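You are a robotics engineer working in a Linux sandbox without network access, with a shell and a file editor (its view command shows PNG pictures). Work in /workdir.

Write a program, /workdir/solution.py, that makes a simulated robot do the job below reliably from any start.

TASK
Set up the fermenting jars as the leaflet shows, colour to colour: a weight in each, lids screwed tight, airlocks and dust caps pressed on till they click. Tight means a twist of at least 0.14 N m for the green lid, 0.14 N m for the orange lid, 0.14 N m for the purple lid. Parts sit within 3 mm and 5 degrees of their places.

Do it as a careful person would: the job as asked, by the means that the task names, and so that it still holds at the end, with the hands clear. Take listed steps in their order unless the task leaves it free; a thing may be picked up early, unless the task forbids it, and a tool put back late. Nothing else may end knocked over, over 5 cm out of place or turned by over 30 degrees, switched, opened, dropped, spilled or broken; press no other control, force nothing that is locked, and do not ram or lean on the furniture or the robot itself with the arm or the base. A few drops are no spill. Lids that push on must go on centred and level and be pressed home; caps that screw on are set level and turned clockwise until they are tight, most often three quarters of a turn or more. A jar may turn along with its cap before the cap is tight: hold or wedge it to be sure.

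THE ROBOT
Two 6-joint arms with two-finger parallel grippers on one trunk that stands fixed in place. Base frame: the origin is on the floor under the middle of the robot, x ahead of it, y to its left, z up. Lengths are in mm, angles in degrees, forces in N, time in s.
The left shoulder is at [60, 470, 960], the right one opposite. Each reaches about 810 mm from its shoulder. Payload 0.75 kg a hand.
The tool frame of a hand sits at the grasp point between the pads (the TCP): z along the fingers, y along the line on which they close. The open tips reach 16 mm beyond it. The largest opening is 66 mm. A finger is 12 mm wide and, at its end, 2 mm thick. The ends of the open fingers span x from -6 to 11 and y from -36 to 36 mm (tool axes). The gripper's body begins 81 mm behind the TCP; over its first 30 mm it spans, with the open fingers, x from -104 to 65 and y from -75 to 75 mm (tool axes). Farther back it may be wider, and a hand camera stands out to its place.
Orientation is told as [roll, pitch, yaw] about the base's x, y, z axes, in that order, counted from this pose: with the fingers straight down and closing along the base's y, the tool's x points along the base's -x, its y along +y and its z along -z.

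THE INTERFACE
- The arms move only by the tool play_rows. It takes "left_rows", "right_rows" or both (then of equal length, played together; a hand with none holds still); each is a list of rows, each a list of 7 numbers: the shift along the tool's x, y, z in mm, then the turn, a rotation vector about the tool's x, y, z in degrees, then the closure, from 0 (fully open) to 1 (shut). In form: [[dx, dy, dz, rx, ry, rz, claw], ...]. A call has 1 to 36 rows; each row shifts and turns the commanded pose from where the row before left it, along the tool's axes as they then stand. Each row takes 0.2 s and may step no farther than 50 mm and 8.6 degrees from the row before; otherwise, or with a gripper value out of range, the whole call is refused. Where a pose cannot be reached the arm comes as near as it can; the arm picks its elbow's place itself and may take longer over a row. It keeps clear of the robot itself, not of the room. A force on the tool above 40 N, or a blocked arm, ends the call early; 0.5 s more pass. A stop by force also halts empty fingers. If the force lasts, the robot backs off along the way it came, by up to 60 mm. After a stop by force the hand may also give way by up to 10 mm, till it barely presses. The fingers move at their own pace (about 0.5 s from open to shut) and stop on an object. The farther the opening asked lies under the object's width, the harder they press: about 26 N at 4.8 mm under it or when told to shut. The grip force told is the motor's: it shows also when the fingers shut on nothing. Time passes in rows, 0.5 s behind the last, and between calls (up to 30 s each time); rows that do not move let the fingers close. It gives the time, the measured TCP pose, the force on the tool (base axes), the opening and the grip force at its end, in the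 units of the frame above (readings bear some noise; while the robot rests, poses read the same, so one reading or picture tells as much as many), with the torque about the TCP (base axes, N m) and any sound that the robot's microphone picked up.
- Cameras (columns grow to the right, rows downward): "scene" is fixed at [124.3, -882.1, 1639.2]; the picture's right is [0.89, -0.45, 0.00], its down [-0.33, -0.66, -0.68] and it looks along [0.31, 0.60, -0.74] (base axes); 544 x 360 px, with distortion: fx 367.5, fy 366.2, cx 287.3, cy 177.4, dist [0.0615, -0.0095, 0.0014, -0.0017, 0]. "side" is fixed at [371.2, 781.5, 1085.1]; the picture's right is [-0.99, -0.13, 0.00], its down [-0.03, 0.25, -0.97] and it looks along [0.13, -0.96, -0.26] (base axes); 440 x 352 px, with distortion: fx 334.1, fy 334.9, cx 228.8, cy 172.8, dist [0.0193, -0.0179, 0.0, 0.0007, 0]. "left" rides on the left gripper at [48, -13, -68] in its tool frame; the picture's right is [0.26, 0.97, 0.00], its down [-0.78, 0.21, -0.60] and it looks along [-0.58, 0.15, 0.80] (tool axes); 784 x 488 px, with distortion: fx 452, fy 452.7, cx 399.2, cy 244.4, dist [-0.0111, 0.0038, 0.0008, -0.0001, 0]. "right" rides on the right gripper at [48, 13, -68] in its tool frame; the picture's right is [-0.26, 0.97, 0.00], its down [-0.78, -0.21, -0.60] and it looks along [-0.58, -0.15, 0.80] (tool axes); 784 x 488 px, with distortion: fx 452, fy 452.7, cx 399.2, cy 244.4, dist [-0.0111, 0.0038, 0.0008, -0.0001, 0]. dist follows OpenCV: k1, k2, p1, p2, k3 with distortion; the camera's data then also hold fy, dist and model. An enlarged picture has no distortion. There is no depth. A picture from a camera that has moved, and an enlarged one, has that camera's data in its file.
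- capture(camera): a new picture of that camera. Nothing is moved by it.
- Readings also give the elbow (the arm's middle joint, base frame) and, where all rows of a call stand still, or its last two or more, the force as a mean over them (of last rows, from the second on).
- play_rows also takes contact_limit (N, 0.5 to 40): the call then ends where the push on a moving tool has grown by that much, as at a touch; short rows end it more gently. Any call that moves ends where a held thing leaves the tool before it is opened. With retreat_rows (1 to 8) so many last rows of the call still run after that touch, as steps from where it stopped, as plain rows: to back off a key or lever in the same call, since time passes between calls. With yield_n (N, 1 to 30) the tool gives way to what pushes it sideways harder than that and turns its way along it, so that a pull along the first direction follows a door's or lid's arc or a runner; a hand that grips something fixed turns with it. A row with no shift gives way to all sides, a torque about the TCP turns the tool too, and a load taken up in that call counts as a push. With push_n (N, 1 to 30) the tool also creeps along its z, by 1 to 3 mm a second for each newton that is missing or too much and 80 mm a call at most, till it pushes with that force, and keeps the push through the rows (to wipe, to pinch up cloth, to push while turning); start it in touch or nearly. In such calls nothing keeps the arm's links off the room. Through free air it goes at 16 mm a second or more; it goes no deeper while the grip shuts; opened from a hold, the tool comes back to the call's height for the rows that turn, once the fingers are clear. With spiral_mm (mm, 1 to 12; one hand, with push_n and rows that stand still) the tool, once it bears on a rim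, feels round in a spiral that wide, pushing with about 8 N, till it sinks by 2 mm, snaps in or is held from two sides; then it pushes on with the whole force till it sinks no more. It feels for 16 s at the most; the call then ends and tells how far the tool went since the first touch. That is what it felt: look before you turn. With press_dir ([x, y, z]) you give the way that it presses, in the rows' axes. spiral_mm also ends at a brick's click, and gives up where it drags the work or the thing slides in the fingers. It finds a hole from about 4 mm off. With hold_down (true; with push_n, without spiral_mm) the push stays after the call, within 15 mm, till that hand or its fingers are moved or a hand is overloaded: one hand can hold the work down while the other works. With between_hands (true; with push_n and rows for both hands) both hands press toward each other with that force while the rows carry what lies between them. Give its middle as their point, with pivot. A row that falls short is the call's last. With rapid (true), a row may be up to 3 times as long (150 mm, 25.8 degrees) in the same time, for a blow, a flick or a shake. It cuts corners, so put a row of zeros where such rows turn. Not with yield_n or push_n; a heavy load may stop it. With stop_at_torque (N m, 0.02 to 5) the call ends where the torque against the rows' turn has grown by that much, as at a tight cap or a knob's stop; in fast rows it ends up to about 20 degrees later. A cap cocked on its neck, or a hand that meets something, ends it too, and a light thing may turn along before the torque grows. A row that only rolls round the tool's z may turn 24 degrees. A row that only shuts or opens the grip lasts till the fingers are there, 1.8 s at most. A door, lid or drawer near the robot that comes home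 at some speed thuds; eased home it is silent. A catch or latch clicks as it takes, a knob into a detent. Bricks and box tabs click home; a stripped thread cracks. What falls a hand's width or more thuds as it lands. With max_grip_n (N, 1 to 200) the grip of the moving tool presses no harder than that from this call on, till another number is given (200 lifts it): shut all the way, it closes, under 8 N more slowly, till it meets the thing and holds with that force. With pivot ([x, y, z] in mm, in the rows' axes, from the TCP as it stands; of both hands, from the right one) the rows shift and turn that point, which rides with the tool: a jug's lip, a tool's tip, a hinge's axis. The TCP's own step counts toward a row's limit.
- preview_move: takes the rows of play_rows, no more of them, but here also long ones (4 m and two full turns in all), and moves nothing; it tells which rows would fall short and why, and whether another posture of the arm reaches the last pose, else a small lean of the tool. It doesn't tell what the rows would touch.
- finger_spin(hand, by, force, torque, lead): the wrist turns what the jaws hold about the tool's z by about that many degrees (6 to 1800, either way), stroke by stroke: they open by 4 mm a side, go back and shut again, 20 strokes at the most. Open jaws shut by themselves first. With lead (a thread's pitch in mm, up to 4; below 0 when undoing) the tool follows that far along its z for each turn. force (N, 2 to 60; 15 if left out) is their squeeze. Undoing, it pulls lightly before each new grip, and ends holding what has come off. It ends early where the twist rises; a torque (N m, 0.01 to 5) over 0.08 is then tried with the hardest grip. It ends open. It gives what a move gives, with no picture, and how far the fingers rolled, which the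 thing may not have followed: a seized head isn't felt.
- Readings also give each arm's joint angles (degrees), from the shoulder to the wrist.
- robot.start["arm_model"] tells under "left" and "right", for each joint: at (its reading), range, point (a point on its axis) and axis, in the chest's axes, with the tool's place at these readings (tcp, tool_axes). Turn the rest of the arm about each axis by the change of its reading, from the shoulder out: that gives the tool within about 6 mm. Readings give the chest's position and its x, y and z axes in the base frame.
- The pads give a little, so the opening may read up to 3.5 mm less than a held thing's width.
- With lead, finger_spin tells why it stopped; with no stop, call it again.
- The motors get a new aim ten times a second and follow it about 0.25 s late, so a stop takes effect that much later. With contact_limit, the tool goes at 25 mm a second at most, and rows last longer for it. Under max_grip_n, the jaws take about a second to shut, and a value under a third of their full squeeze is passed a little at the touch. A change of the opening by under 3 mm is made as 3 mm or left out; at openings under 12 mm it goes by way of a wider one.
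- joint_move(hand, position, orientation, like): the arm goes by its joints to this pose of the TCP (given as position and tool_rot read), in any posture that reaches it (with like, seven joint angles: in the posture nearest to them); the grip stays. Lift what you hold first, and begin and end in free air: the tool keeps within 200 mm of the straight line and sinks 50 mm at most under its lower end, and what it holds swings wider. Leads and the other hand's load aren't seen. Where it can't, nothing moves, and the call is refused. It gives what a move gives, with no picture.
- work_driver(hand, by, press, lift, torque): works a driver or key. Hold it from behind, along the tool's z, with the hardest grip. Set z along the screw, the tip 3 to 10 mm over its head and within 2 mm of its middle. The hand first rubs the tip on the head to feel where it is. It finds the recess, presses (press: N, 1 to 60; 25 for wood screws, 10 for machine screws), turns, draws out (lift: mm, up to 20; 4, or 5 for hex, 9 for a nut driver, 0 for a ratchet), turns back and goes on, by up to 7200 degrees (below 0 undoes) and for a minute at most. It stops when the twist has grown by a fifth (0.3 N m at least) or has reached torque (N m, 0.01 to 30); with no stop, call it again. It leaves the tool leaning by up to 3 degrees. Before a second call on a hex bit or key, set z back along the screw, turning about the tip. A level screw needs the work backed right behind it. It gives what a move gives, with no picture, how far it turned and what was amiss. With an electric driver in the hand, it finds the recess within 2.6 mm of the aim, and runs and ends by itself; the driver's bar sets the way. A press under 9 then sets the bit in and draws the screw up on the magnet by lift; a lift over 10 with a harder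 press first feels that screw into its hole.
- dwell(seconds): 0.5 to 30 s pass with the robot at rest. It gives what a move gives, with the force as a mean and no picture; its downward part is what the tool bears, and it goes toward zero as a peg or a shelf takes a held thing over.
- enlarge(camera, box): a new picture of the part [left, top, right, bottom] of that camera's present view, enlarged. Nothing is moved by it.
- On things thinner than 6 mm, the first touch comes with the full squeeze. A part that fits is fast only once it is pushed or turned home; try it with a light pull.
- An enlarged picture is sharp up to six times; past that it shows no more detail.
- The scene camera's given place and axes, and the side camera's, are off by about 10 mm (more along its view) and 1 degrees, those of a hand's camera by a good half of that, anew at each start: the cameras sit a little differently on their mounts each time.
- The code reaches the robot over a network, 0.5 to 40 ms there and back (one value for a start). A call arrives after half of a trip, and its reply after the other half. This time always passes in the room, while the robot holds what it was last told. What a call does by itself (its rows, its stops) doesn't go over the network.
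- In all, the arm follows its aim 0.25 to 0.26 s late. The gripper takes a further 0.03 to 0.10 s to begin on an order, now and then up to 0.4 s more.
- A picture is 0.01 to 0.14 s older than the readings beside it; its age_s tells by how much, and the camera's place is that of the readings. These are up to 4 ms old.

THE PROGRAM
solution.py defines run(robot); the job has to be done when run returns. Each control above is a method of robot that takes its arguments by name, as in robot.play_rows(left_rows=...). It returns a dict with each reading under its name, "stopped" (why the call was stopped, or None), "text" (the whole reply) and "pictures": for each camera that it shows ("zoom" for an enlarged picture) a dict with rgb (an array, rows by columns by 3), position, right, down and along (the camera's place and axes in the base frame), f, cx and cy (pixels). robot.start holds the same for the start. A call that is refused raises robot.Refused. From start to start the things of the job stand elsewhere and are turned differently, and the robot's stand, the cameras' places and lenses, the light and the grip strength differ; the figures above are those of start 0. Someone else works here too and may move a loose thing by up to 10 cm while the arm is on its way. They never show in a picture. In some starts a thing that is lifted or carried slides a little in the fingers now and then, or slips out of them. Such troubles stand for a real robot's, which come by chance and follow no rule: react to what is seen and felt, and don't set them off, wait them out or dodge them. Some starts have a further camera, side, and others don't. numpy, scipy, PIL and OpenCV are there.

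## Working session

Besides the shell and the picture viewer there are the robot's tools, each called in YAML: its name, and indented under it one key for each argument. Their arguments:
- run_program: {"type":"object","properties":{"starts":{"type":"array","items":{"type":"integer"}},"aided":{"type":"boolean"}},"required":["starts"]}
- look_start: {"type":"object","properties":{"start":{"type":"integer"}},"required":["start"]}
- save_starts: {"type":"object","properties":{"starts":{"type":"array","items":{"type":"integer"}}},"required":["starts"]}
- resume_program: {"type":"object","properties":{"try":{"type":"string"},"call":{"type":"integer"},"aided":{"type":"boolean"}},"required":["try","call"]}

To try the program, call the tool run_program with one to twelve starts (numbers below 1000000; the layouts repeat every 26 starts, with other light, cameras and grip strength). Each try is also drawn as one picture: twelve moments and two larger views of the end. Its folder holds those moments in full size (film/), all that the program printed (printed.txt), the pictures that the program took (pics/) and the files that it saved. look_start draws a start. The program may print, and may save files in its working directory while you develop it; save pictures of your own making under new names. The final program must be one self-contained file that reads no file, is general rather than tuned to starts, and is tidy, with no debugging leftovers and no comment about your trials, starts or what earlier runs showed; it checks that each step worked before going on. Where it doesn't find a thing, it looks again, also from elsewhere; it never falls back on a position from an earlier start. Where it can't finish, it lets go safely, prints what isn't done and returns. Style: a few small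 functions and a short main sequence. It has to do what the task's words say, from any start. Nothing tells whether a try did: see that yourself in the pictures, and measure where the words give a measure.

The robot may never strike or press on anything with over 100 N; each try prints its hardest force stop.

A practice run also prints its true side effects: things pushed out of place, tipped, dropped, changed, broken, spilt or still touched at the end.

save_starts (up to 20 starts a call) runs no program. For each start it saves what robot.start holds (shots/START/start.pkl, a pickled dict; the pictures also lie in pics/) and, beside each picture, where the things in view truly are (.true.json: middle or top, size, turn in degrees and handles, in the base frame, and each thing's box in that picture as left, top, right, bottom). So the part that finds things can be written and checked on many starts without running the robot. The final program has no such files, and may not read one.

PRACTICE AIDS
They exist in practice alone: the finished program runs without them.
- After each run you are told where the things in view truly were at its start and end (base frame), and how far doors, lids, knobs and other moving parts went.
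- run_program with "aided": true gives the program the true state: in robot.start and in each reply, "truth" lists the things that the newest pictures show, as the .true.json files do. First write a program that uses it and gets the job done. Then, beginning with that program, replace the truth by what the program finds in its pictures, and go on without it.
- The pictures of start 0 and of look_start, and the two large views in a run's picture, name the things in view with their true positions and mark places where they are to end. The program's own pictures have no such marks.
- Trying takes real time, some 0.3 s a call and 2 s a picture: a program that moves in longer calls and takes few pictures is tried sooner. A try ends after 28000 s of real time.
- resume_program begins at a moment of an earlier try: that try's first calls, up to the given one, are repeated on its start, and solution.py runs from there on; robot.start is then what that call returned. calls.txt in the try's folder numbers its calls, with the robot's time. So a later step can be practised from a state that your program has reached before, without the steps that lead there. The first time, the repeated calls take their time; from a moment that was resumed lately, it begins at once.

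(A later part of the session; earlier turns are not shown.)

```bash
cd /workdir; cat src/a_geometry.py src/b_arm.py src/c_things.py
```

```text
"""Sets up three fermenting jars as their leaflet shows.

The hand cameras find the parts and, in the same pictures, the errors of the arms. The lids have
to be turned by a hand that points straight down, which the arms can't do where the holder
stands; so the empty holder is brought near, filled step by step and slid back to its place.
Lengths are in mm, angles in degrees, forces in N.
"""
from dataclasses import dataclass, replace
from itertools import islice, product

import cv2
import numpy as np
from scipy.spatial.transform import Rotation

TABLE = 740.0
UP = np.array([0.0, 0.0, 1.0])
FINGERS_DOWN = np.diag([-1.0, 1.0, -1.0])


class Trouble(Exception):
    """A step did not go as it should."""


# ---------------------------------------------------------------- geometry

def rot(vector):
    return cv2.Rodrigues(np.radians(np.array(vector, float)))[0]


def frame(point=(0, 0, 0), turn=np.eye(3)):
    pose = np.eye(4)
    pose[:3, :3], pose[:3, 3] = turn, point
    return pose


def upright(point, yaw=0.0):
    return frame(point, rot(UP * yaw))


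def yaw_of(pose):
    return np.degrees(np.arctan2(pose[1, 0], pose[0, 0]))


def inv(pose):
    return frame(-pose[:3, :3].T @ pose[:3, 3], pose[:3, :3].T)


def apply(pose, points):
    return points @ pose[:3, :3].T + pose[:3, 3]


def shifted(pose, shift):
    return frame(pose[:3, 3] + shift, pose[:3, :3])


def raised(pose, by):
    return shifted(pose, UP * by)


def backed(pose, by):
    """A tool pose drawn back along its fingers."""
    return shifted(pose, -by * pose[:3, 2])


def nudged(pose, step):
    """The pose shifted by step[:3] and turned about its own origin by step[3:]."""
    return frame(pose[:3, 3] + step[:3], rot(step[3:]) @ pose[:3, :3])


def difference(a, b):
    """The step that nudges pose b onto pose a."""
    return np.r_[a[:3, 3] - b[:3, 3], np.degrees(cv2.Rodrigues(a[:3, :3] @ b[:3, :3].T)[0].ravel())]


def attitude(azimuth, tilt):
    """Axes of a hand whose fingers are tilted from the vertical to point toward the azimuth."""
    return rot(UP * azimuth) @ rot([0, -tilt, 0]) @ FINGERS_DOWN


def norm(vector):
    return np.linalg.norm(vector, axis=-1)


def solve(misfit, weights, x, sigma, scale):
    """One robust Gauss-Newton step on misfit(x); sigma holds x near zero, misfits far over scale count little."""
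    prior, start, step = np.array(sigma, float) ** -2, misfit(x), np.zeros(len(x))
    slopes = np.array([misfit(x + 1e-3 * axis) - start for axis in np.eye(len(x))]) / 1e-3
    for _ in range(4):
        weighted = slopes * weights / (1 + ((start + step @ slopes) / scale) ** 2) / max(scale / 2, 0.5) ** 2
        step = -np.linalg.solve(weighted @ slopes.T + np.diag(prior), weighted @ start + prior * x)
    return x + step


# ---------------------------------------------------------------- arms

LINKS = [(0, 0, 0), (0, 0, 0), (59.55, 0, 300), (0, 0, 200), (0, 0, 100), (0, 0, 104.7)]
JOINT_RANGE = np.array([(-170, -100, 12, -110, 9, -170), (170, 70, 172, 110, 121, 170)])   # as far as it is used
STIFFNESS = np.radians([43, 238, 227, 78, 80, 10.4])     # N m per degree
FRICTION = np.array([28, 20, 19, 8, 5, 33]) / 100        # degrees by which a moving joint trails
GEAR_LOSS = 0.45                                         # and what it trails more for each degree that it is bent
JOINT_STEP = np.array([3.5, 4, 5, 7, 6, 8])              # degrees per row
WRIST = 199.7                                            # from the wrist's middle to the TCP
WIDEST = 66.0
FINGER = np.array([[(x, y, z) for x in xs for y in ys] for z, xs, ys in   # cross-sections, y from the pad outward
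                   [(16, (-2.4, 7.4), (0, 2.1)), (-14, (-13, 13.6), (3, 15)), (-28, (-18, 19), (4, 19)), (-42, (-24, 29), (5, 27)),
                    (-55, (-27, 29), (5, 28))]])


class Arm:
    """One arm, commanded in joint angles so that sag, friction and pushes can be allowed for."""

    def __init__(self, robot, side):
        self.robot, self.side = robot, side
        self.sign = sign = -1 if side == "left" else 1
        self.shoulder = frame([60, -470 * sign, 960])
        self.axes = np.array([(0, 0, sign), (0, 1, 0), (0, 1, 0)] + [(0, 0, sign), (0, 1, 0), (0, 0, sign)], float)
        camera_axes = [[-0.256 * sign, 0.9667, 0], [-0.7757, -0.2055 * sign, -0.5967], [-0.5768, -0.1527 * sign, 0.8024]]
        self.mount = frame([47.55, 12.46 * sign, -68.07], Rotation.from_matrix(camera_axes).as_matrix().T)
        self.optics = robot.start["pictures"][side]
        self.errors = np.zeros(18)   # of the joints' zeros, the shoulder's pose and the camera's mount
        self.opening, self.load, self.heard = WIDEST, 0.0, ""
        self.held = None             # the thing in the fingers
        self.took = None             # the tool pose at which that was taken
        self.read(robot.start)
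        self.command = self.q

    def chain(self, q):
        poses = [np.eye(4)]
        for link, axis, angle in zip(LINKS, self.axes, q):
            poses.append(poses[-1] @ frame(link, rot(axis * angle)))
        return poses[1:] + [poses[-1] @ frame([0, 0, 95])]

    def jacobian(self, q):
        chain = self.chain(q)
        axes = np.array([pose[:3, :3] @ axis for pose, axis in zip(chain, self.axes)])
        levers = np.array([chain[-1][:3, 3] - pose[:3, 3] for pose in chain[:-1]]) / 1000
        return np.hstack([np.cross(axes, levers), axes]).T

    def tool(self, q, errors=None):
        """Where the tool truly is at these joint readings."""
        errors = self.errors if errors is None else errors
        return nudged(self.shoulder, errors[6:12]) @ self.chain(q + errors[:6])[-1]

    def lens(self, errors=None):
        """The hand camera's pose in the tool frame."""
        return nudged(np.eye(4), (self.errors if errors is None else errors)[12:]) @ self.mount

    @property
    def pose(self):
        return self.tool(self.q)

    def bearing(self, point):
        return np.degrees(np.arctan2(point[1] - self.shoulder[1, 3], point[0] - self.shoulder[0, 3]))

    def joints(self, pose, near=None, reach=596):
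        """The joint readings at this tool pose, or None where the arm can't take it."""
        pose = inv(nudged(self.shoulder, self.errors[6:12])) @ pose
        wrist = pose[:3, 3] - WRIST * pose[:3, 2]
        upper, fore, crank = 305.85, 300.0, 11.227
        if not 170 < norm(wrist) < reach:
            return None
        bend = np.arccos((wrist @ wrist - upper ** 2 - fore ** 2) / (2 * upper * fore))
        swing = np.degrees(np.arctan2(wrist[1], wrist[0]))
        pitch = np.degrees(np.arctan2(norm(wrist[:2]), wrist[2])
                           - np.arctan2(fore * np.sin(bend), upper + fore * np.cos(bend)))
        hand = (rot(UP * swing) @ rot([0, pitch + np.degrees(bend), 0])).T @ pose[:3, :3]
        wrist_angles = np.degrees([self.sign * np.arctan2(hand[1, 2], hand[0, 2]), np.arccos(np.clip(hand[2, 2], -1, 1)),
                                   self.sign * np.arctan2(hand[2, 1], -hand[2, 0])])
        q = np.r_[self.sign * swing, pitch - crank, np.degrees(bend) + crank, wrist_angles] - self.errors[:6]
        if near is not None:
            q[5] = near[5] + (q[5] - near[5] + 180) % 360 - 180
        return q if (q > JOINT_RANGE[0]).all() and (q < JOINT_RANGE[1]).all() else None

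    def read(self, reply):
        """Takes the readings over; the tool's pose refines the more coarsely told joint angles."""
        side = self.side
        q = np.delete(reply[side + "_joint angles"], 2)
        axes = Rotation.from_euler("xyz", reply[side + "_tool_rot"], degrees=True).as_matrix() @ FINGERS_DOWN
        rest = difference(frame(reply[side + "_position"], axes), self.shoulder @ self.chain(q)[-1])
        slopes = self.jacobian(q) * np.repeat([np.radians(1000), 1], 3)[:, None]
        self.q = q + np.linalg.solve(slopes.T @ slopes + np.eye(6), slopes.T @ rest)
        self.gap, self.twist = reply[side + "_finger_gap"], reply[side + "_moment"][2]
        self.heard += str(reply.get("heard") or "")

    def sag(self, q):
        """Degrees by which the arm's own weight bends each joint."""
        chain = self.chain(q)
        at = [pose[:3, 3] for pose in chain]
        weights = [(2, 0.2 * at[1] + 0.8 * at[2], 6.4), (3, (at[2] + at[3]) / 2, 1.5), (4, (at[3] + at[4]) / 2, 1.9),
                   (6, apply(chain[-1], np.array([-10, 0, -105])), 5.3)]
        levers = [sum((centre - at[joint]) * weight for link, centre, weight in weights if link > joint) for joint in range(6)]
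        axes = [pose[:3, :3] @ axis for pose, axis in zip(chain, self.axes)]
        return (np.cross(levers, UP) * axes).sum(1) / 1000 / STIFFNESS

    def aim(self, q, heading, force):
        """The command that brings the joints to q, moving the way of heading's signs, with the tool exerting force."""
        bend = self.sag(q) + self.jacobian(q)[:3].T @ (np.array(force, float) + UP * self.load) / STIFFNESS
        return q + bend + np.sign(heading) * (FRICTION + GEAR_LOSS * np.abs(bend))

    def jump(self, q):
        """A move by the joints through free air, after which the command is known exactly."""
        command = self.aim(q, np.round(q - self.q), (0, 0, 0))
        pose = self.shoulder @ self.chain(command)[-1]
        angles = Rotation.from_matrix(pose[:3, :3] @ FINGERS_DOWN).as_euler("xyz", degrees=True)
        self.read(self.robot.joint_move(hand=self.side, position=pose[:3, 3].tolist(), orientation=angles.tolist(),
                                        like=np.insert(command, 2, 0).tolist()))
        self.command = command

    def play(self, commands):
        """Plays the joint commands as rows; raises Trouble where the robot ends a call early."""
        poses = [self.chain(q)[-1] for q in [self.command, *commands]]
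        rows = [[*difference(inv(a) @ b, np.eye(4)).tolist(), 1 - self.opening / WIDEST] for a, b in zip(poses, poses[1:])]
        self.command = commands[-1]
        for first in range(0, len(rows), 36):
            reply = self.robot.play_rows(**{self.side + "_rows": rows[first:first + 36]})
            self.read(reply)
            if reply["stopped"] or "approached as far" in reply["text"]:
                self.command = self.q + self.sag(self.q)
                raise Trouble(f"the {self.side} arm was stopped: {reply['stopped'] or 'out of reach'}")

    def follow(self, path, force=(0, 0, 0), rest=2):
        """Moves through the joint angles of the path, about one a row."""
        commands, reached, heading = [self.command], self.q, np.zeros(6)
        for q in path:
            moves = np.abs(q - reached) > 0.08
            heading, reached = np.where(moves, q - reached, heading), np.where(moves, q, reached)
            last, command = commands[-1], self.aim(q, heading, force)
            step = difference(self.chain(command)[-1], self.chain(last)[-1])
            parts = int(max(norm(step[:3]) / 45, norm(step[3:]) / 8.2, np.abs(command - last).max() / 8)) + 1
            commands += list(np.linspace(last, command, parts + 1)[1:])
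        self.play(commands[1:] + [commands[-1]] * rest)

    def line(self, start, goal, step=25):
        """The eased straight path from the joint angles start to the pose goal, or None."""
        begin = self.tool(start)
        way = difference(goal, begin)
        count = int(max(norm(way[:3]) / step, norm(way[3:]) / min(6, step / 3))) + 1
        path = [start]
        for part in eased(count):
            path.append(self.joints(nudged(begin, way * part), path[-1], reach=603))
            if path[-1] is None or np.abs(path[-1] - path[-2]).max() > 25:
                return None
        return path[1:]

    def ascent(self, start, height):
        """The path from the joint angles start up to a height, drawn in where the reach ends; or None."""
        begin, path = self.tool(start), [start]
        rise = max(0, height - begin[2, 3])
        for part in eased(int(np.ceil(rise / 25))):
            pose = shifted(begin, UP * rise * part)
            wrist = (backed(pose, WRIST) - nudged(self.shoulder, self.errors[6:12]))[:3, 3]
            inward = min(0, np.sqrt(599 ** 2 - wrist[2] ** 2) / norm(wrist[:2]) - 1) * wrist * (1, 1, 0)
            path.append(self.joints(shifted(pose, inward), path[-1], reach=603))
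            if path[-1] is None:
                return None
        return path

    def move(self, goal, step=25, force=(0, 0, 0)):
        path = self.line(self.q, goal, step)
        if path is None:
            raise Trouble(f"the {self.side} arm can't take a straight way")
        self.follow(path, force)

    def rise(self, by):
        self.follow(self.ascent(self.q, self.pose[2, 3] + by) or [self.q])

    def settle(self, goal, axes=np.eye(3)[:2], within=1.2):
        """Corrects a miss of the goal along these axes."""
        for _ in range(3):
            if norm(axes @ (self.pose - goal)[:3, 3]) > within:
                self.move(goal)

    def grip(self, opening):
        self.opening = opening
        self.play([self.command] * 3)


def eased(count):
    """Fractions of a way that start and end gently."""
    if count < 3:
        return np.arange(1, count + 1) / count
    return (1 - np.cos(np.linspace(0, np.pi, int(count * 1.4) + 1)[1:])) / 2


def swing(start, goal):
    """The eased path that is straight in the joints."""
    return [start + (goal - start) * part for part in eased(int(np.max(np.abs(goal - start) / JOINT_STEP)) + 1)]


# ---------------------------------------------------------------- the things and their outlines
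#
# An outline is an array with a row for each point on a visible edge: the point, the edge's
# tangent, the direction out of the surface, the mix of red, green and blue that drops in that
# direction, and the edge's role.

COLOURS = ("green", "orange", "purple")   # in the order of the holder's wells
HUES = {"green": (62, 160), "orange": (4, 44), "purple": (245, 345)}
TINT = {"green": (-0.5, 1, -0.5), "orange": (0.6, 0, -0.6), "purple": (0.5, -1, 0.5), "white": (0.6, 0.2, -0.1)}
RINGS = {**TINT, "orange": (1.5, -1.95, 0.45)}   # against the holder's wood
LIGHT, BLUE, WOOD = np.full(3, 1 / 3), np.array([0, 0, 1]), (1, 0, -1)
FAINT, PLAIN, PAINTED = 0, 1, 2   # may not show; must show; must show, with the thing's colour inside
WELL_PITCH, HOLDER_HALF = 95.0, np.array([150, 47.5])


def edges(points, *columns):
    vectors = [np.broadcast_to(column, points.shape) for column in columns[:3]]
    return np.column_stack([points, *vectors, np.full(len(points), columns[3])])


def arc(eye, radius, z, part, signal, role=PLAIN, count=20, centre=(0, 0)):
    """The near or far part of a level circle as seen from the eye, or all of it."""
    toward = eye[:2] - centre
    half = np.arccos(min(radius / norm(toward), 1))
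    low, high = {"near": (0.12 - half, half - 0.12), "far": (half + 0.12, 2 * np.pi - half - 0.12), "all": (0, 2 * np.pi)}[part]
    count = max(0, int(count * (high - low) / np.pi))
    angles = np.arctan2(toward[1], toward[0]) + low + (high - low) * (np.arange(count) + 0.5) / max(count, 1)
    out = np.column_stack([np.cos(angles), np.sin(angles), 0 * angles])
    return edges(out * radius + [*centre, z], out[:, [1, 0, 2]] * [-1, 1, 0], out, signal, role)


def straight(a, b, out, signal, role=PLAIN, count=12):
    return edges(np.linspace(a, b, 2 * count + 1)[1::2], np.subtract(b, a), out, signal, role)


def flanks(eye, radius, low, high, signal, role=PLAIN, count=3):
    """The two side lines of an upright cylinder."""
    count *= bool(norm(eye[:2]) > 1.3 * radius)
    angles = np.arctan2(eye[1], eye[0]) + np.arccos(min(radius / norm(eye[:2]), 1)) * np.array([-1, 1])
    outs = np.column_stack([np.cos(angles), np.sin(angles), 0 * angles])
    return np.vstack([straight(out * radius + UP * low, out * radius + UP * high, out, signal, role, count) for out in outs])


def drum(eye, radius, low, high, signal, role=PLAIN, count=20, chamfer=0.0):
    steep = eye[2] - high > norm(eye[:2])
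    top = (radius, high - chamfer) if steep else (radius - chamfer, high)
    return np.vstack([arc(eye, *top, "far", signal, role, count), arc(eye, radius, low, "near", signal, role, count),
                      flanks(eye, radius, low, high - chamfer, signal, role, count // 7)])


def hidden(points, eye, centre, radius, low, high):
    """Which points an upright cylinder hides from the eye."""
    ray = eye - points
    rise = np.where(np.abs(ray[:, 2]) < 1e-6, 1e-6, ray[:, 2])
    enter, leave = np.sort([(low - points[:, 2]) / rise, (high - points[:, 2]) / rise], axis=0).clip(0, 1)
    nearest = np.clip(((centre - points[:, :2]) * ray[:, :2]).sum(1) / norm(ray[:, :2]) ** 2, enter, leave)
    return (leave > enter) & (norm(points[:, :2] + nearest[:, None] * ray[:, :2] - centre) < radius)


def holder_outline(eye, thing):
    parts = [arc(eye, 37.3, 30, "all", RINGS[colour], FAINT if colour == "orange" else PLAIN, 14, (WELL_PITCH * (n - 1), 0))
             for n, colour in enumerate(COLOURS)]
    for axis, side in product((0, 1), (-1, 1)):
        out, along = np.eye(3)[axis] * side, np.eye(3)[1 - axis] * (HOLDER_HALF[1 - axis] - 3)
        middle = out * HOLDER_HALF[axis] + UP * (30 if eye @ out < HOLDER_HALF[axis] else 0)
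        parts.append(straight(middle - along, middle + along, out, WOOD, PLAIN if middle[2] else FAINT, 8 + 12 * axis))
    return np.vstack(parts)


def jar_outline(eye, thing):
    colour = thing.colour
    if thing.seated and eye[2] - 110 > 0.5 * norm(eye[:2]):   # from above, go by the glass rim and the well's ring
        ring = arc(eye, 37.3, 24, "all", RINGS[colour], PLAIN, 40)
        return np.vstack([ring[~hidden(ring[:, :3], eye, 0, 30, 24, 100)], arc(eye, 26, 110, "far", BLUE, FAINT)])
    food = {"green": (0.3, 0.7, -1), "orange": TINT["orange"], "purple": (1, -1, 0)}[colour]
    band = np.array({"green": (-1, 0.8, 0), "orange": TINT["orange"], "purple": (-0.3, -0.5, 1)}[colour])
    parts = [flanks(eye, 26.6, 5, 42, food, PLAIN, 5), arc(eye, 26.6, 4.6, "near", food, PLAIN, 14),
             arc(eye, 26.6, 82, "far", food, PLAIN if norm(eye) < 300 else FAINT, 14),
             arc(eye, 26.6, 82, "near", (0, 0.3, 0.5), FAINT, 14), flanks(eye, 30.2, 55.8, 70, band, PAINTED, 4)]
    if colour != "orange":
        parts += [arc(eye, 30.2, 55.8, "near", band, PAINTED), arc(eye, 30.2, 70, "near", -band)]
    return np.vstack([part[part[:, 2] > 30 * thing.seated] for part in parts])


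def weight_outline(eye, thing):
    disc = [arc(eye, 21.2, 6, "far", BLUE if thing.on else TINT["white"], PAINTED)]
    if not thing.seated:
        disc.append(arc(eye, 21.2, 0.5, "near", (0.3, 0, 0.5) if thing.on else TINT["white"]))
    disc = np.vstack(disc)
    knob = arc(eye, 5.5, 26, "near", LIGHT, PLAIN if isinstance(thing.on, Arm) else FAINT, 12)
    return np.vstack([disc[~hidden(disc[:, :3], eye, 0, 9, 7, 28)], knob])


def lid_outline(eye, thing):
    rim = np.vstack([drum(eye, 30, 0, 16.2, TINT[thing.colour], PAINTED), arc(eye, 30, 16.2, "near", 0.7 * LIGHT, FAINT)])
    grommet = drum(eye, 11.3, 16.2, 28, np.negative(TINT[thing.colour]), PLAIN, 14)
    return np.vstack([rim[~hidden(rim[:, :3], eye, 0, 13, 16, 29.5)], grommet])


def airlock_outline(eye, thing):
    tint = np.array((1, -1, 0) if thing.colour == "orange" else TINT[thing.colour])
    return np.vstack([arc(eye, 15.7, 15.6, "near", tint, PAINTED, 16), flanks(eye, 15.7, 15.6, 25.3, tint, PLAIN),
                      arc(eye, 15.7, 25.3, "near", -tint, PLAIN, 16), arc(eye, 15.7, 25.3, "far", tint, FAINT, 10),
                      arc(eye, 15.5, 72, "all", LIGHT, FAINT, 10), arc(eye, 13, 72, "all", -LIGHT, FAINT, 10)])


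def cap_outline(eye, thing):
    return drum(eye, 19.5, 0, 18, TINT[thing.colour], PAINTED, chamfer=1.5)


def fingers_outline(gap):
    lines = [((7.7, 2.7, 14.4), (12.3, 12.4, -8), (1, 0, 0)), ((5.6, 0, 15.92), (-0.6, 0, 15.92), (0, -1, 0)),
             ((-3.1, 0.2, 13.9), (-15.9, 3.76, -22), (-1, -1, 0))]
    return np.vstack([straight(*(np.array(line) + [(0, gap / 2, 0), (0, gap / 2, 0), (0, 0, 0)]) * (1, side, 1), -LIGHT)
                      for line in lines for side in (-1, 1)])


@dataclass(eq=False)
class Kind:
    name: str
    outline: callable
    radius: float
    height: float
    paint_z: float            # height of the middle of its coloured surface
    grip_z: float             # height of the pads above its foot
    width: float = 0.0        # the opening that reads when it is held
    opening: float = WIDEST   # the opening to take it with
    weight: float = 0.0
    rest_z: float = TABLE     # where its foot is before it is taken
    side: str = "right"       # the arm that usually fits it
    tilts: tuple = (0,)       # tilts of the hand that suit it, the best first
    base: "Kind" = None       # what it goes on
    seat_z: float = 0.0       # height of its foot above the foot of that, when home
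    travel: float = 0.0       # how far it goes down from the first touch till it is home

    @property
    def home_z(self):
        return self.base.home_z + self.seat_z if self.base else TABLE


HOLDER = Kind("holder", holder_outline, 47.5, 30, 30, grip_z=23, weight=6.5, tilts=(35, 40, 45, 30, 50))
JAR = Kind("jar", jar_outline, 30, 110, 63, grip_z=78, width=59, weight=3.3, side="left",
           tilts=(35, 40, 30, 45, 50), base=HOLDER, seat_z=6, travel=24)
WEIGHT = Kind("weight", weight_outline, 21, 26, 7, grip_z=19, width=13, opening=23, weight=0.4,
              tilts=(0, 10), base=JAR, seat_z=82, travel=28)
LID = Kind("lid", lid_outline, 30, 28, 14, grip_z=10, width=57.5, tilts=(0, 10, 20, 30), base=JAR, seat_z=97, travel=13)
AIRLOCK = Kind("airlock", airlock_outline, 16, 72, 21, grip_z=42, width=29, opening=48, rest_z=TABLE + 6,
               tilts=(20, 25, 30, 35, 40, 45, 50, 54, 57, 60), base=LID, seat_z=14, travel=14)
CAP = Kind("dust cap", cap_outline, 19.5, 18, 15, grip_z=12, width=37, opening=58, side="left",
           tilts=(20, 25, 30, 35, 40, 45, 50), base=AIRLOCK, seat_z=59, travel=13)


@dataclass(eq=False)
class Thing:
    kind: Kind
    colour: str
    on: object = None         # the thing or the arm that bears it, if not the table
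    local: np.ndarray = None  # the pose of its foot on that, or in the base frame
    target: "Thing" = None    # what it belongs on
    origin: "Thing" = None    # itself as it stood when it was last taken
    done: bool = False

    def __str__(self):
        if self.kind is WEIGHT:
            return f"weight for the {self.target}"
        return self.kind.name if self.kind is HOLDER else f"{self.colour} {self.kind.name}"

    @property
    def pose(self):
        return self.local if self.on is None else self.on.pose @ self.local

    @property
    def at(self):
        return self.pose[:3, 3]

    @property
    def seated(self):
        return isinstance(self.on, Thing)

    @property
    def seat(self):
        """Where its foot belongs."""
        return self.seat_at(self.target.pose) if self.kind is JAR else self.target.at + UP * self.kind.seat_z

    def seat_at(self, place):
        """Where its foot would belong with the holder at this place."""
        if self.kind is JAR:
            return apply(place, np.array([WELL_PITCH * (COLOURS.index(self.colour) - 1), 0, JAR.seat_z]))
        return self.target.seat_at(place) + UP * self.kind.seat_z

    def put(self, pose, on):
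        self.on, self.local = on, pose if on is None else inv(on.pose) @ pose


@dataclass
class Block:
    """An obstacle: a rectangle with rounded sides that reaches from the table up to top."""
    pose: np.ndarray
    half: tuple
    radius: float
    top: float

    def distance(self, points):
        flat = np.abs((points[..., :2] - self.pose[:2, 3]) @ self.pose[:2, :2]) - self.half
        side, above = norm(flat.clip(0)) + flat.max(-1).clip(max=0) - self.radius, points[..., 2] - self.top
        return np.where((side > 0) & (above > 0), np.hypot(side, above), np.maximum(side, above))


def footprint(thing):
    top = thing.at[2] + thing.kind.height
    if thing.kind is HOLDER:
        return Block(thing.pose, HOLDER_HALF, 0, top)
    return Block(frame(thing.at), (0, 0), thing.kind.radius, top)
```

```bash
cd /workdir; cat src/d_vision.py src/e_bench.py
```

```text
# ---------------------------------------------------------------- seeing

WORK_AREA = np.array([(250, -640), (900, 420)])
GOOD = 0.7   # share of an outline that has to be found
ROUGHLY_THERE = np.array([30, 30, 25, 5, 5, 1e-3])
STANDING = np.array([12, 12, 0.7, 0.3, 0.3, 3])


@dataclass
class Match:
    """An outline fitted to a picture: the pose, and the edge pixels found for its points."""
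    pose: np.ndarray
    quality: float
    points: np.ndarray = None
    pixels: np.ndarray = None
    normals: np.ndarray = None
    weights: np.ndarray = None


class Camera:
    """What a hand's camera would see at some joint angles."""

    def __init__(self, arm, q, gap):
        self.arm, self.q, self.gap, self.lens = arm, q, gap, arm.optics
        self.free = np.ones(self.lens["rgb"].shape[:2], np.uint8)
        for side, n in product((-1, 1), range(len(FINGER) - 1)):
            corners = (FINGER[n:n + 2].reshape(-1, 3) + (0, gap / 2, 0)) * (1, side, 1)
            hull = cv2.convexHull(np.int32(self.pixels(inv(arm.lens()), corners).clip(-3000, 3000)))
            cv2.fillPoly(self.free, [hull], 0)
            cv2.polylines(self.free, [hull], True, 0, 11)
        self.pose = arm.tool(q) @ arm.lens()

    def pixels(self, pose, points):
        """Where points appear that are given in a frame with this pose in the camera's."""
        lens, points = self.lens, apply(pose, points)
        x, y = (points[..., n] / np.maximum(points[..., 2], 1) for n in (0, 1))
        k1, k2, p1, p2 = lens["dist"][:4]
        r2 = np.minimum(x * x + y * y, 3)
        radial = 1 + k1 * r2 + k2 * r2 * r2
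        x, y = x * radial + 2 * p1 * x * y + p2 * (r2 + 2 * x * x), y * radial + p1 * (r2 + 2 * y * y) + 2 * p2 * x * y
        return np.stack([x * lens["f"] + lens["cx"], y * lens["fy"] + lens["cy"]], -1)

    def shows(self, pixels):
        return (sample(self.free, pixels) > 0) & (pixels > 3).all(-1) & (pixels < np.array(self.free.shape[::-1]) - 4).all(-1)

    def project(self, pose, outline):
        """The pixels of an outline's points and its outward normals in the picture."""
        pose, points = inv(self.pose) @ pose, outline[:, :3]
        pixels = self.pixels(pose, points)
        along, out = (self.pixels(pose, points + 1e-3 * outline[:, n:n + 3]) - pixels for n in (3, 6))
        normals = along[:, ::-1] * (-1, 1) / (norm(along)[:, None] + 1e-12)
        return pixels, normals * np.sign((normals * out).sum(1))[:, None]

    def visible(self, thing, pose, others):
        """The part of the thing's outline that nothing hides, and what share of the sure edges that is."""
        eye = self.pose[:3, 3]
        outline = thing.kind.outline(apply(inv(pose), eye), thing)
        points = apply(pose, outline[:, :3])
        seen = self.shows(self.pixels(inv(self.pose), points))
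        for other in others:
            if other is not thing and other is not thing.on and other.kind is not HOLDER:
                foot = other.at if other.on is not self.arm else apply(self.arm.tool(self.q), other.local[:3, 3])
                seen &= ~hidden(points, eye, foot[:2], other.kind.radius + 1.5, foot[2], foot[2] + other.kind.height + 1)
        sure = outline[:, 12] != FAINT
        return outline[seen], (seen & sure).sum() / max(sure.sum(), 1)


def sample(image, pixels):
    column, row = np.moveaxis(np.rint(pixels).astype(int), -1, 0)
    return image.reshape(-1, *image.shape[2:]).take(np.ravel_multi_index((row, column), image.shape[:2], mode="clip"), 0)


def paint_masks(rgb):
    """For each of the parts' colours, the pixels that may have it."""
    hue, saturation, value = np.moveaxis(cv2.cvtColor(rgb, cv2.COLOR_RGB2HSV), -1, 0)
    masks = {colour: (hue > low) & (hue < high) & (saturation > 0.2) & (value > 25) for colour, (low, high) in HUES.items()}
    around = cv2.resize(cv2.medianBlur(np.uint8(value[::4, ::4]), 41), value.shape[::-1])
    masks["white"] = (saturation < 0.25) & (value > np.minimum(1.12 * around, 240))
    return masks


class View(Camera):
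    """A picture from a hand's camera."""

    def __init__(self, arm, rgb=None):
        super().__init__(arm, arm.q, arm.gap)
        if rgb is None:
            rgb = arm.robot.capture(camera=arm.side)["pictures"][arm.side]["rgb"]
        self.rgb = cv2.GaussianBlur(np.float32(rgb), (0, 0), 0.8)
        self.paint = paint_masks(self.rgb)
        self.slopes = np.stack(np.gradient(cv2.GaussianBlur(self.rgb, (0, 0), 3)[::2, ::2], axis=(1, 0)), -1) / 2

    def find_edges(self, pose, outline, reach):
        """For each point, the strongest fitting edge within reach pixels across the outline."""
        pixels, normals = self.project(pose, outline)
        offsets = np.arange(-reach - 1.5, reach + 1.6, 0.5)
        probes = np.float32(pixels[:, None] + offsets[:, None] * normals[:, None])
        colours = cv2.remap(self.rgb, probes, None, cv2.INTER_LINEAR, borderMode=cv2.BORDER_REPLICATE)
        signal = (colours * outline[:, None, 9:12]).sum(2)
        drop, offsets = (signal[:, :-4] - signal[:, 4:]) / 2, offsets[2:-2]
        best = (drop * (1 - 0.4 * np.abs(offsets) / reach))[:, 1:-1].argmax(1) + 1
        before, peak, after = (drop[np.arange(len(best)), best + n] for n in (-1, 0, 1))
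        offset = offsets[best] + 0.5 * np.clip((before - after) / (2 * (before - 2 * peak + after) - 1e-9), -1, 1)
        return pixels + offset[:, None] * normals, normals, np.clip(peak / 2 - 0.7, 0, 1)

    def misfit(self, pose_in_camera, match):
        return ((self.pixels(pose_in_camera, match.points) - match.pixels) * match.normals).sum(1)

    def fit(self, thing, guess, sigma, others=(), reaches=(9, 5, 3, 2)):
        """Fits the thing's outline, moving it from the guess by about sigma along and about its own axes."""
        pivot, to_camera, step = frame(UP * thing.kind.grip_z), inv(self.pose), np.zeros(6)
        moved = lambda step: guess @ nudged(pivot, step) @ inv(pivot)
        zoom = max(1.0, 200 / norm(apply(to_camera @ guess, UP * thing.kind.paint_z)))
        for reach in np.round(zoom * np.array(reaches)):
            outline, _ = self.visible(thing, moved(step), others)
            if (outline[:, 12] != FAINT).sum() < 8:
                return Match(guess, 0.0)
            match = Match(None, 0.0, outline[:, :3], *self.find_edges(moved(step), outline, reach))
            step = solve(lambda x: self.misfit(to_camera @ moved(x), match), match.weights / 4 / zoom ** 2, step, sigma, reach / 3)
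        match.pose, role = moved(step), outline[:, 12]
        found = (np.abs(self.misfit(to_camera @ match.pose, match)) < 1.1 * zoom) & (match.weights > 0.1)
        if thing.colour in self.paint:
            found &= (role != PAINTED) | sample(self.paint[thing.colour], match.pixels - 3 * zoom * match.normals)
        match.quality = found[role != FAINT].mean()
        return match

    def seeds(self, thing):
        """Places on the table from which the thing would show its colour somewhere in the picture."""
        rows, columns = np.nonzero(cv2.erode(np.uint8(self.paint[thing.colour]) * self.free, np.ones((3, 3))))
        rays = np.column_stack([(columns - self.lens["cx"]) / self.lens["f"], (rows - self.lens["cy"]) / self.lens["fy"],
                                np.ones(len(rows))]) @ self.pose[:3, :3].T
        ranges = (thing.kind.rest_z + thing.kind.paint_z - self.pose[2, 3]) / np.minimum(rays[:, 2], -1e-3)
        spots = self.pose[:2, 3] + ranges[:, None] * rays[:, :2]
        spots = spots[(ranges * norm(rays) < 480) & (spots > WORK_AREA[0]).all(1) & (spots < WORK_AREA[1]).all(1)]
        cells, counts = np.unique(spots // 40 @ (1, 1j), return_counts=True)
        return [(cell.real * 40 + 20, cell.imag * 40 + 20, thing.kind.rest_z) for cell in cells[counts > 30]]

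    def best_near(self, thing, seed):
        """The score and pose at which the thing's outline best lies on the picture's edges, around a seed."""
        outline = thing.kind.outline(apply(inv(seed), self.pose[:3, 3]), thing)
        outline = outline[outline[:, 12] != FAINT][::2]
        shifts = np.mgrid[-32:33:4, -32:33:4, :1].reshape(3, -1).T
        pixels = self.pixels(inv(self.pose), apply(seed, outline[:, :3]) + shifts[:, None])
        mixes = outline[:, 9:12, None] * self.project(seed, outline)[1][:, None]
        scores = np.clip(-np.einsum("spcd,pcd->sp", sample(self.slopes, pixels / 2), mixes) / 3, -0.5, 1) * self.shows(pixels)
        scores = scores.sum(1) / max(len(outline), 1) * (1.5 if thing.kind is HOLDER else 1)
        return scores.max(), shifted(seed, shifts[scores.argmax()])

    def detect(self, thing, sigma, others=()):
        """The poses, apart from the other things, at which a thing like this stands in the picture, the surest first."""
        blocks = [footprint(other) for other in others if other.on is None]
        apart = lambda point, by: all(block.distance(np.array(point)) > by for block in blocks)
        seeds, yaws = [seed for seed in self.seeds(thing) if apart(seed, -10)], [0]
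        if thing.kind is HOLDER:
            seeds, yaws = seeds[::3], range(-135, -44, 3)
        peaks = [self.best_near(thing, upright(seed, yaw)) for seed, yaw in product(seeds, yaws)]
        tried, matches = [], []
        for score, pose in sorted(peaks, key=lambda peak: -peak[0]):
            new = all(norm(pose[:2, 3] - other) > 12 for other in tried)
            if score > 0.35 and len(tried) < 5 and new and apart(pose[:3, 3], thing.kind.radius - 10):
                tried.append(pose[:2, 3])
                match = self.fit(thing, pose, sigma, reaches=(12, 8, 5, 3, 2))
                level = abs(match.pose[2, 3] - thing.kind.rest_z) < sigma[2] + 2
                if match.quality > GOOD and level and self.visible(thing, match.pose, ())[1] > enough(thing):
                    matches.append(match)
        return sorted(matches, key=lambda match: -match.quality)


def enough(thing):
    """The share of a thing's outline that has to be in view to go by it."""
    return 0.3 if thing.kind is HOLDER else 0.55


def fit_mount(arm, views):
    """Finds where the camera truly sits on the hand from the open fingers' outline in its pictures."""
    view, outline = View(arm, np.mean([view.rgb for view in views], axis=0)), fingers_outline(views[0].gap)
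    shifts = np.mgrid[-18:19:1.5, -13.5:14:1.5, -24:25:1.5].reshape(3, -1).T
    slopes = np.stack(np.gradient(cv2.GaussianBlur(view.rgb.mean(2), (0, 0), 5), axis=(1, 0)), -1)
    slopes = sample(slopes, view.pixels(inv(arm.mount), outline[:, :3] - shifts[:, None]))
    scores = np.tanh((slopes * view.project(arm.pose, outline)[1]).sum(2) / 3).sum(1)
    fits = []
    for shift in shifts[np.argsort(-scores)[:12]]:
        step = np.r_[shift, 0, 0, 0]
        for reach in (14, 7, 3, 2):
            match = Match(None, 0.0, outline[:, :3], *view.find_edges(view.pose @ inv(nudged(arm.mount, step)), outline, reach))
            misfit = lambda x: view.misfit(inv(nudged(arm.mount, x)), match)
            step = solve(misfit, match.weights, step, [7, 7, 8, 0.6, 0.6, 0.6], reach / 3)
        fits.append((match.weights @ np.exp(-misfit(step) ** 2), step))
    arm.mount = nudged(arm.mount, max(fits, key=lambda fit: fit[0])[1])
    for view in views:
        Camera.__init__(view, arm, view.q, view.gap)


ARM_ERRORS = np.r_[1.5, 1, 1, 3, 3, 3, 5, 5, 5, 0.5, 0.5, 0.5, 0.4, 0.3, 0.3, 0.4, 0.4, 0.4]


def adjust(arms, sightings, scales):
    """Fits the arms' errors and the things' places to all sightings (view, thing, match) at once."""
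    things = list(dict.fromkeys(thing for _, thing, _ in sightings))
    views = list(dict.fromkeys(view for view, _, _ in sightings))
    weights = np.concatenate([match.weights / 3 for _, _, match in sightings])
    sigma = np.r_[ARM_ERRORS, ARM_ERRORS, np.ravel([(50, 50, 5 if thing.kind is HOLDER else 1e-3) for thing in things])]

    def unpack(x):
        steps = x[36:].reshape(-1, 3)
        return (dict(zip(arms, x[:36].reshape(2, 18))),
                {thing: nudged(thing.pose, np.r_[step[:2], 0, 0, 0, step[2]]) for thing, step in zip(things, steps)})

    def misfit(x):
        errors, poses = unpack(x)
        to_camera = {view: inv(view.arm.tool(view.q, errors[view.arm]) @ view.arm.lens(errors[view.arm])) for view in views}
        return np.concatenate([view.misfit(to_camera[view] @ poses[thing], match) for view, thing, match in sightings])

    x = np.r_[arms[0].errors, arms[1].errors, np.zeros(3 * len(things))]
    for scale in scales:
        x = solve(misfit, weights, x, sigma, scale)
    errors, poses = unpack(x)
    for arm in arms:
        arm.errors = errors[arm]
    for thing in things:
        thing.put(poses[thing], None)
    for view in views:
        view.pose = view.arm.tool(view.q) @ view.arm.lens()


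def sightings_of(things, views, others):
    """All good fits of the things, at their known places, in the views."""
    in_view = [(view, thing) for view, thing in product(views, things)
               if norm(view.pose[:3, 3] - thing.at) < 480 and view.visible(thing, thing.pose, others)[1] > enough(thing)]
    fits = [(view, thing, view.fit(thing, thing.pose, STANDING, others)) for view, thing in in_view]
    return [fit for fit in fits if fit[2].quality > GOOD], len(fits)


def find(thing, views, others):
    """Puts the thing where the views agree best that it stands; tells whether there is such a place."""
    best, tried, others = 0.0, [], [other for other in others if other is not thing]
    for view in views:
        for match in view.detect(thing, STANDING, others):
            trial = Thing(thing.kind, thing.colour, None, match.pose)
            if all(norm(trial.at - spot) > 10 for spot in tried):
                tried.append(trial.at)
                good, count = sightings_of([trial], views, others)
                support = sum(fit[2].quality for fit in good) - 0.4 * count
                if support > best:
                    best = support
                    thing.put(match.pose, None)
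        if best > 1:
            break
    return best > 0


def calibrate(arms, things, views):
    """Finds the things and the arms' errors: roughly from the plainest things, then finely from all."""
    for arm in arms:
        fit_mount(arm, [view for view in views if view.arm is arm])
    sightings = []
    for thing in things:
        if thing.kind in (LID, CAP) or (thing.kind is JAR and thing.colour != "orange"):
            seen = [(view, thing, match) for view in views for match in view.detect(thing, ROUGHLY_THERE)[:1]]
            if seen:
                spots = np.array([match.pose[:2, 3] for _, _, match in seen])
                support = (norm(spots - spots[:, None]) < 70) @ [(match.quality - GOOD) ** 2 for _, _, match in seen]
                thing.put(frame([*spots[support.argmax()], TABLE]), None)
                sightings += [fit for fit, spot in zip(seen, spots) if norm(spot - thing.at[:2]) < 70]
    adjust(arms, sightings, (100, 40, 20, 10, 5, 3))
    for thing in things:
        known = [other for other in things if other.local is not None]
        if thing.local is None or not sightings_of([thing], views, known)[0]:
            thing.local = None
            find(thing, views, known)
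    known = [thing for thing in things if thing.local is not None]
    adjust(arms, sightings_of(known, views, known)[0], (8, 4, 2, 1.5))



# ---------------------------------------------------------------- getting about and looking

def box(*ranges):
    """Points on the faces of a box."""
    points = np.array(list(product(*(np.linspace(low, high, int((high - low) / 15) + 2) for low, high in ranges))))
    return points[((points == points.min(0)) | (points == points.max(0))).any(1)]


HAND = np.vstack([box((-27, 29), (-62, 62), (-80, -55)), box((-20, 20), (-75, 75), (-110, -80)),
                  box((-106, -50), (-30, 30), (-150, -102)), box((25, 68), (-30, 30), (-92, -60)),
                  box((-35, 35), (-35, 35), (-170, -110))])
TABLE_TOP = Block(frame(), (2000, 2000), 0, TABLE)
SURROUNDINGS = [Block(frame([950, 350, 0]), (200, 500), 0, 950), Block(frame([550, 620, 0]), (300, 200), 0, 900)]
HOMES = {"left": frame([300, 330, 1020], attitude(-30, 0)), "right": frame([330, -450, 1000], attitude(5, 0))}
SURVEY = {"right": [(523, -376, 1000, -49, -20), (574, -416, 1000, 68, 0), (315, -447, 920, 66, -10),
                    (547, -325, 960, 12, -10), (513, -353, 1000, 68, -20), (355, -291, 960, 55, -20),
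                    (417, -93, 960, 41, 10), (375, -62, 960, 16, 0)],
          "left": [(338, 124, 1000, -46, -20), (397, 89, 960, -101, -20), (488, 103, 960, -112, 20),
                   (473, 116, 960, -74, 20), (490, 210, 960, -57, -10), (431, 187, 960, -3, -10),
                   (445, 155, 1000, 20, -20), (424, 183, 960, 30, 0)]}   # TCP, azimuth and tilt
IN_VIEW = np.array([(0, 0, 80), (-25, 0, 130), (-55, 0, 190), (-90, 0, 260)])   # in the tool frame, near to far


def clearance(poses, opening, blocks, held=None):
    """How near a hand at these poses comes to the blocks, and its body to the table."""
    finger = np.linspace(FINGER[:-1], FINGER[1:], 3).reshape(-1, 3) + (0, opening / 2, 0)
    parts = [HAND, finger, finger * (1, -1, 1)]
    if held:
        half = HOLDER_HALF if held.kind is HOLDER else [0.9 * held.kind.radius] * 2
        parts.append(apply(held.local, box((-half[0], half[0]), (-half[1], half[1]), (0, 0))))
    points = np.array([apply(pose, np.vstack(parts)) for pose in poses])
    lowest_body, points = points[:, :len(HAND), 2].min(), points.reshape(-1, 3)
    gaps = [block.distance(points[points[:, 2] < block.top + 25]).min(initial=25) for block in blocks]
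    return min([lowest_body - TABLE, *gaps])


class Bench:
    """The two arms, and what is known of the things on the table."""

    def __init__(self, robot):
        self.arms = [Arm(robot, side) for side in ("left", "right")]
        self.busy, self.fixtures = None, list(SURROUNDINGS)
        self.holder, self.holder_place, self.parts = Thing(HOLDER, "orange"), None, []
        made = {(HOLDER, colour): self.holder for colour in COLOURS}
        for kind in (JAR, WEIGHT, LID, AIRLOCK, CAP):
            for colour in COLOURS[::-1] if kind.side == "left" else COLOURS:   # the arm's farthest well first
                made[kind, colour] = Thing(kind, "white" if kind is WEIGHT else colour, target=made[kind.base, colour])
                self.parts.append(made[kind, colour])

    @property
    def known(self):
        return [thing for thing in [self.holder, *self.parts] if thing.local is not None]

    def arms_for(self, kind):
        return sorted(self.arms, key=lambda arm: arm.side != kind.side)

    def blocks(self, *but):
        return self.fixtures + [footprint(thing) for thing in self.known if thing not in but]

    def go(self, arm, goal):
        """Moves to the joint angles goal, rising as far as it takes to pass over everything."""
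        if self.busy is not arm:
            self.withdraw()
        self.busy, blocks = arm, self.blocks(arm.held) + [TABLE_TOP]
        room = lambda path: clearance(map(arm.tool, path), max(arm.gap, arm.opening), blocks, arm.held)
        for height in np.arange(min(arm.pose[2, 3], arm.tool(goal)[2, 3]), 1120, 25):
            up, down = arm.ascent(arm.q, height), arm.ascent(goal, height)
            if up and down:
                across = swing(up[-1], down[-1])
                if room(across) > 20 and room(up + down) > min(2, room([arm.q]) - 1):
                    return arm.follow(up[1:] + across + down[-2::-1])
        raise Trouble(f"the {arm.side} arm finds no free way")

    def withdraw(self):
        if self.busy:
            self.go(self.busy, self.busy.joints(HOMES[self.busy.side]))
        self.busy = None

    def look(self, arm, q):
        if np.abs(q - arm.q).max() > 1.5 or abs(arm.gap - arm.opening) > 3:
            self.go(arm, q)
        return View(arm)

    def survey(self):
        for arm in self.arms:
            arm.jump(arm.joints(HOMES[arm.side]))
        views = [self.look(arm, arm.joints(frame(row[:3], attitude(*row[3:]))))
                 for arm in self.arms[::-1] for row in SURVEY[arm.side]]
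        things = sorted([self.holder, *self.parts], key=lambda thing: thing.kind is WEIGHT)
        calibrate(self.arms, things, views)
        for thing in things:
            if thing.local is None:
                self.search(thing, np.mean([other.at for other in self.known if other.kind is thing.kind] or [(550, -100, 0)], 0))
        rack = [thing.at for thing in things if thing.kind is AIRLOCK]
        along = rack[2] - rack[1]
        self.fixtures.append(Block(upright(np.mean(rack, 0), np.degrees(np.arctan2(along[1], along[0]))), (98, 22), 0, TABLE + 21))

    def vantages(self, arm, point, hand=None, spots=IN_VIEW):
        """Rows of free joint angles, near to far, from which to look at the point; first from this pose of the hand."""
        facing = lambda axes: [frame(point - axes @ spot, axes) for spot in spots]
        rows = [] if hand is None else [[backed(hand, by) for by in (0, 15, 30, 50)] + facing(hand[:3, :3])]
        rows += [facing(attitude(arm.bearing(point) + turn, tilt)) for turn in (0, -40, 40, -80, 80) for tilt in (15, 0, 30)]
        for row in rows:
            yield (q for q in map(arm.joints, row) if q is not None and clearance([arm.tool(q)], arm.opening, self.blocks()) > 8)

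    def measure(self, view, thing, sigma=STANDING):
        """Corrects the thing's place from a picture; tells whether it is there."""
        match = view.fit(thing, thing.pose, sigma, self.known)
        if match.quality > GOOD:
            thing.put(upright(match.pose[:3, 3], yaw_of(match.pose)), thing.on)
        return match.quality > GOOD

    def locate(self, arm, thing, hand=None, sigma=STANDING):
        """Measures the thing's place from close by, if it can be from this pose of the hand."""
        shows = lambda q: Camera(arm, q, arm.opening).visible(thing, thing.pose, self.known)[1] > enough(thing) + 0.1
        places = (next(filter(shows, row), None) for row in self.vantages(arm, thing.at + UP * thing.kind.paint_z, hand))
        for q in islice((q for q in places if q is not None), 3):
            view = self.look(arm, q)
            if self.measure(view, thing, sigma) or (thing.on is None and find(thing, [view], self.known)):
                return
        if thing.on is not None:
            raise Trouble(f"the {thing} can't be seen in its place")
        self.search(thing, thing.at)

    def search(self, thing, start):
        """Looks over the table for a thing, from the point start outward."""
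        grid = [np.array([x, y, TABLE]) for x, y in product((380, 540, 700), range(-500, 341, 140))]
        for point in [np.r_[start[:2], TABLE], *sorted(grid, key=lambda point: norm((point - start)[:2]))]:
            arm = self.arms[int(point[1] < 0)]
            arm.opening = WIDEST
            for q in islice((q for row in self.vantages(arm, point, spots=IN_VIEW[:1:-1]) for q in row), 1):
                if find(thing, [self.look(arm, q)], self.known):
                    return
        raise Trouble(f"the {thing} is nowhere to be seen")
```

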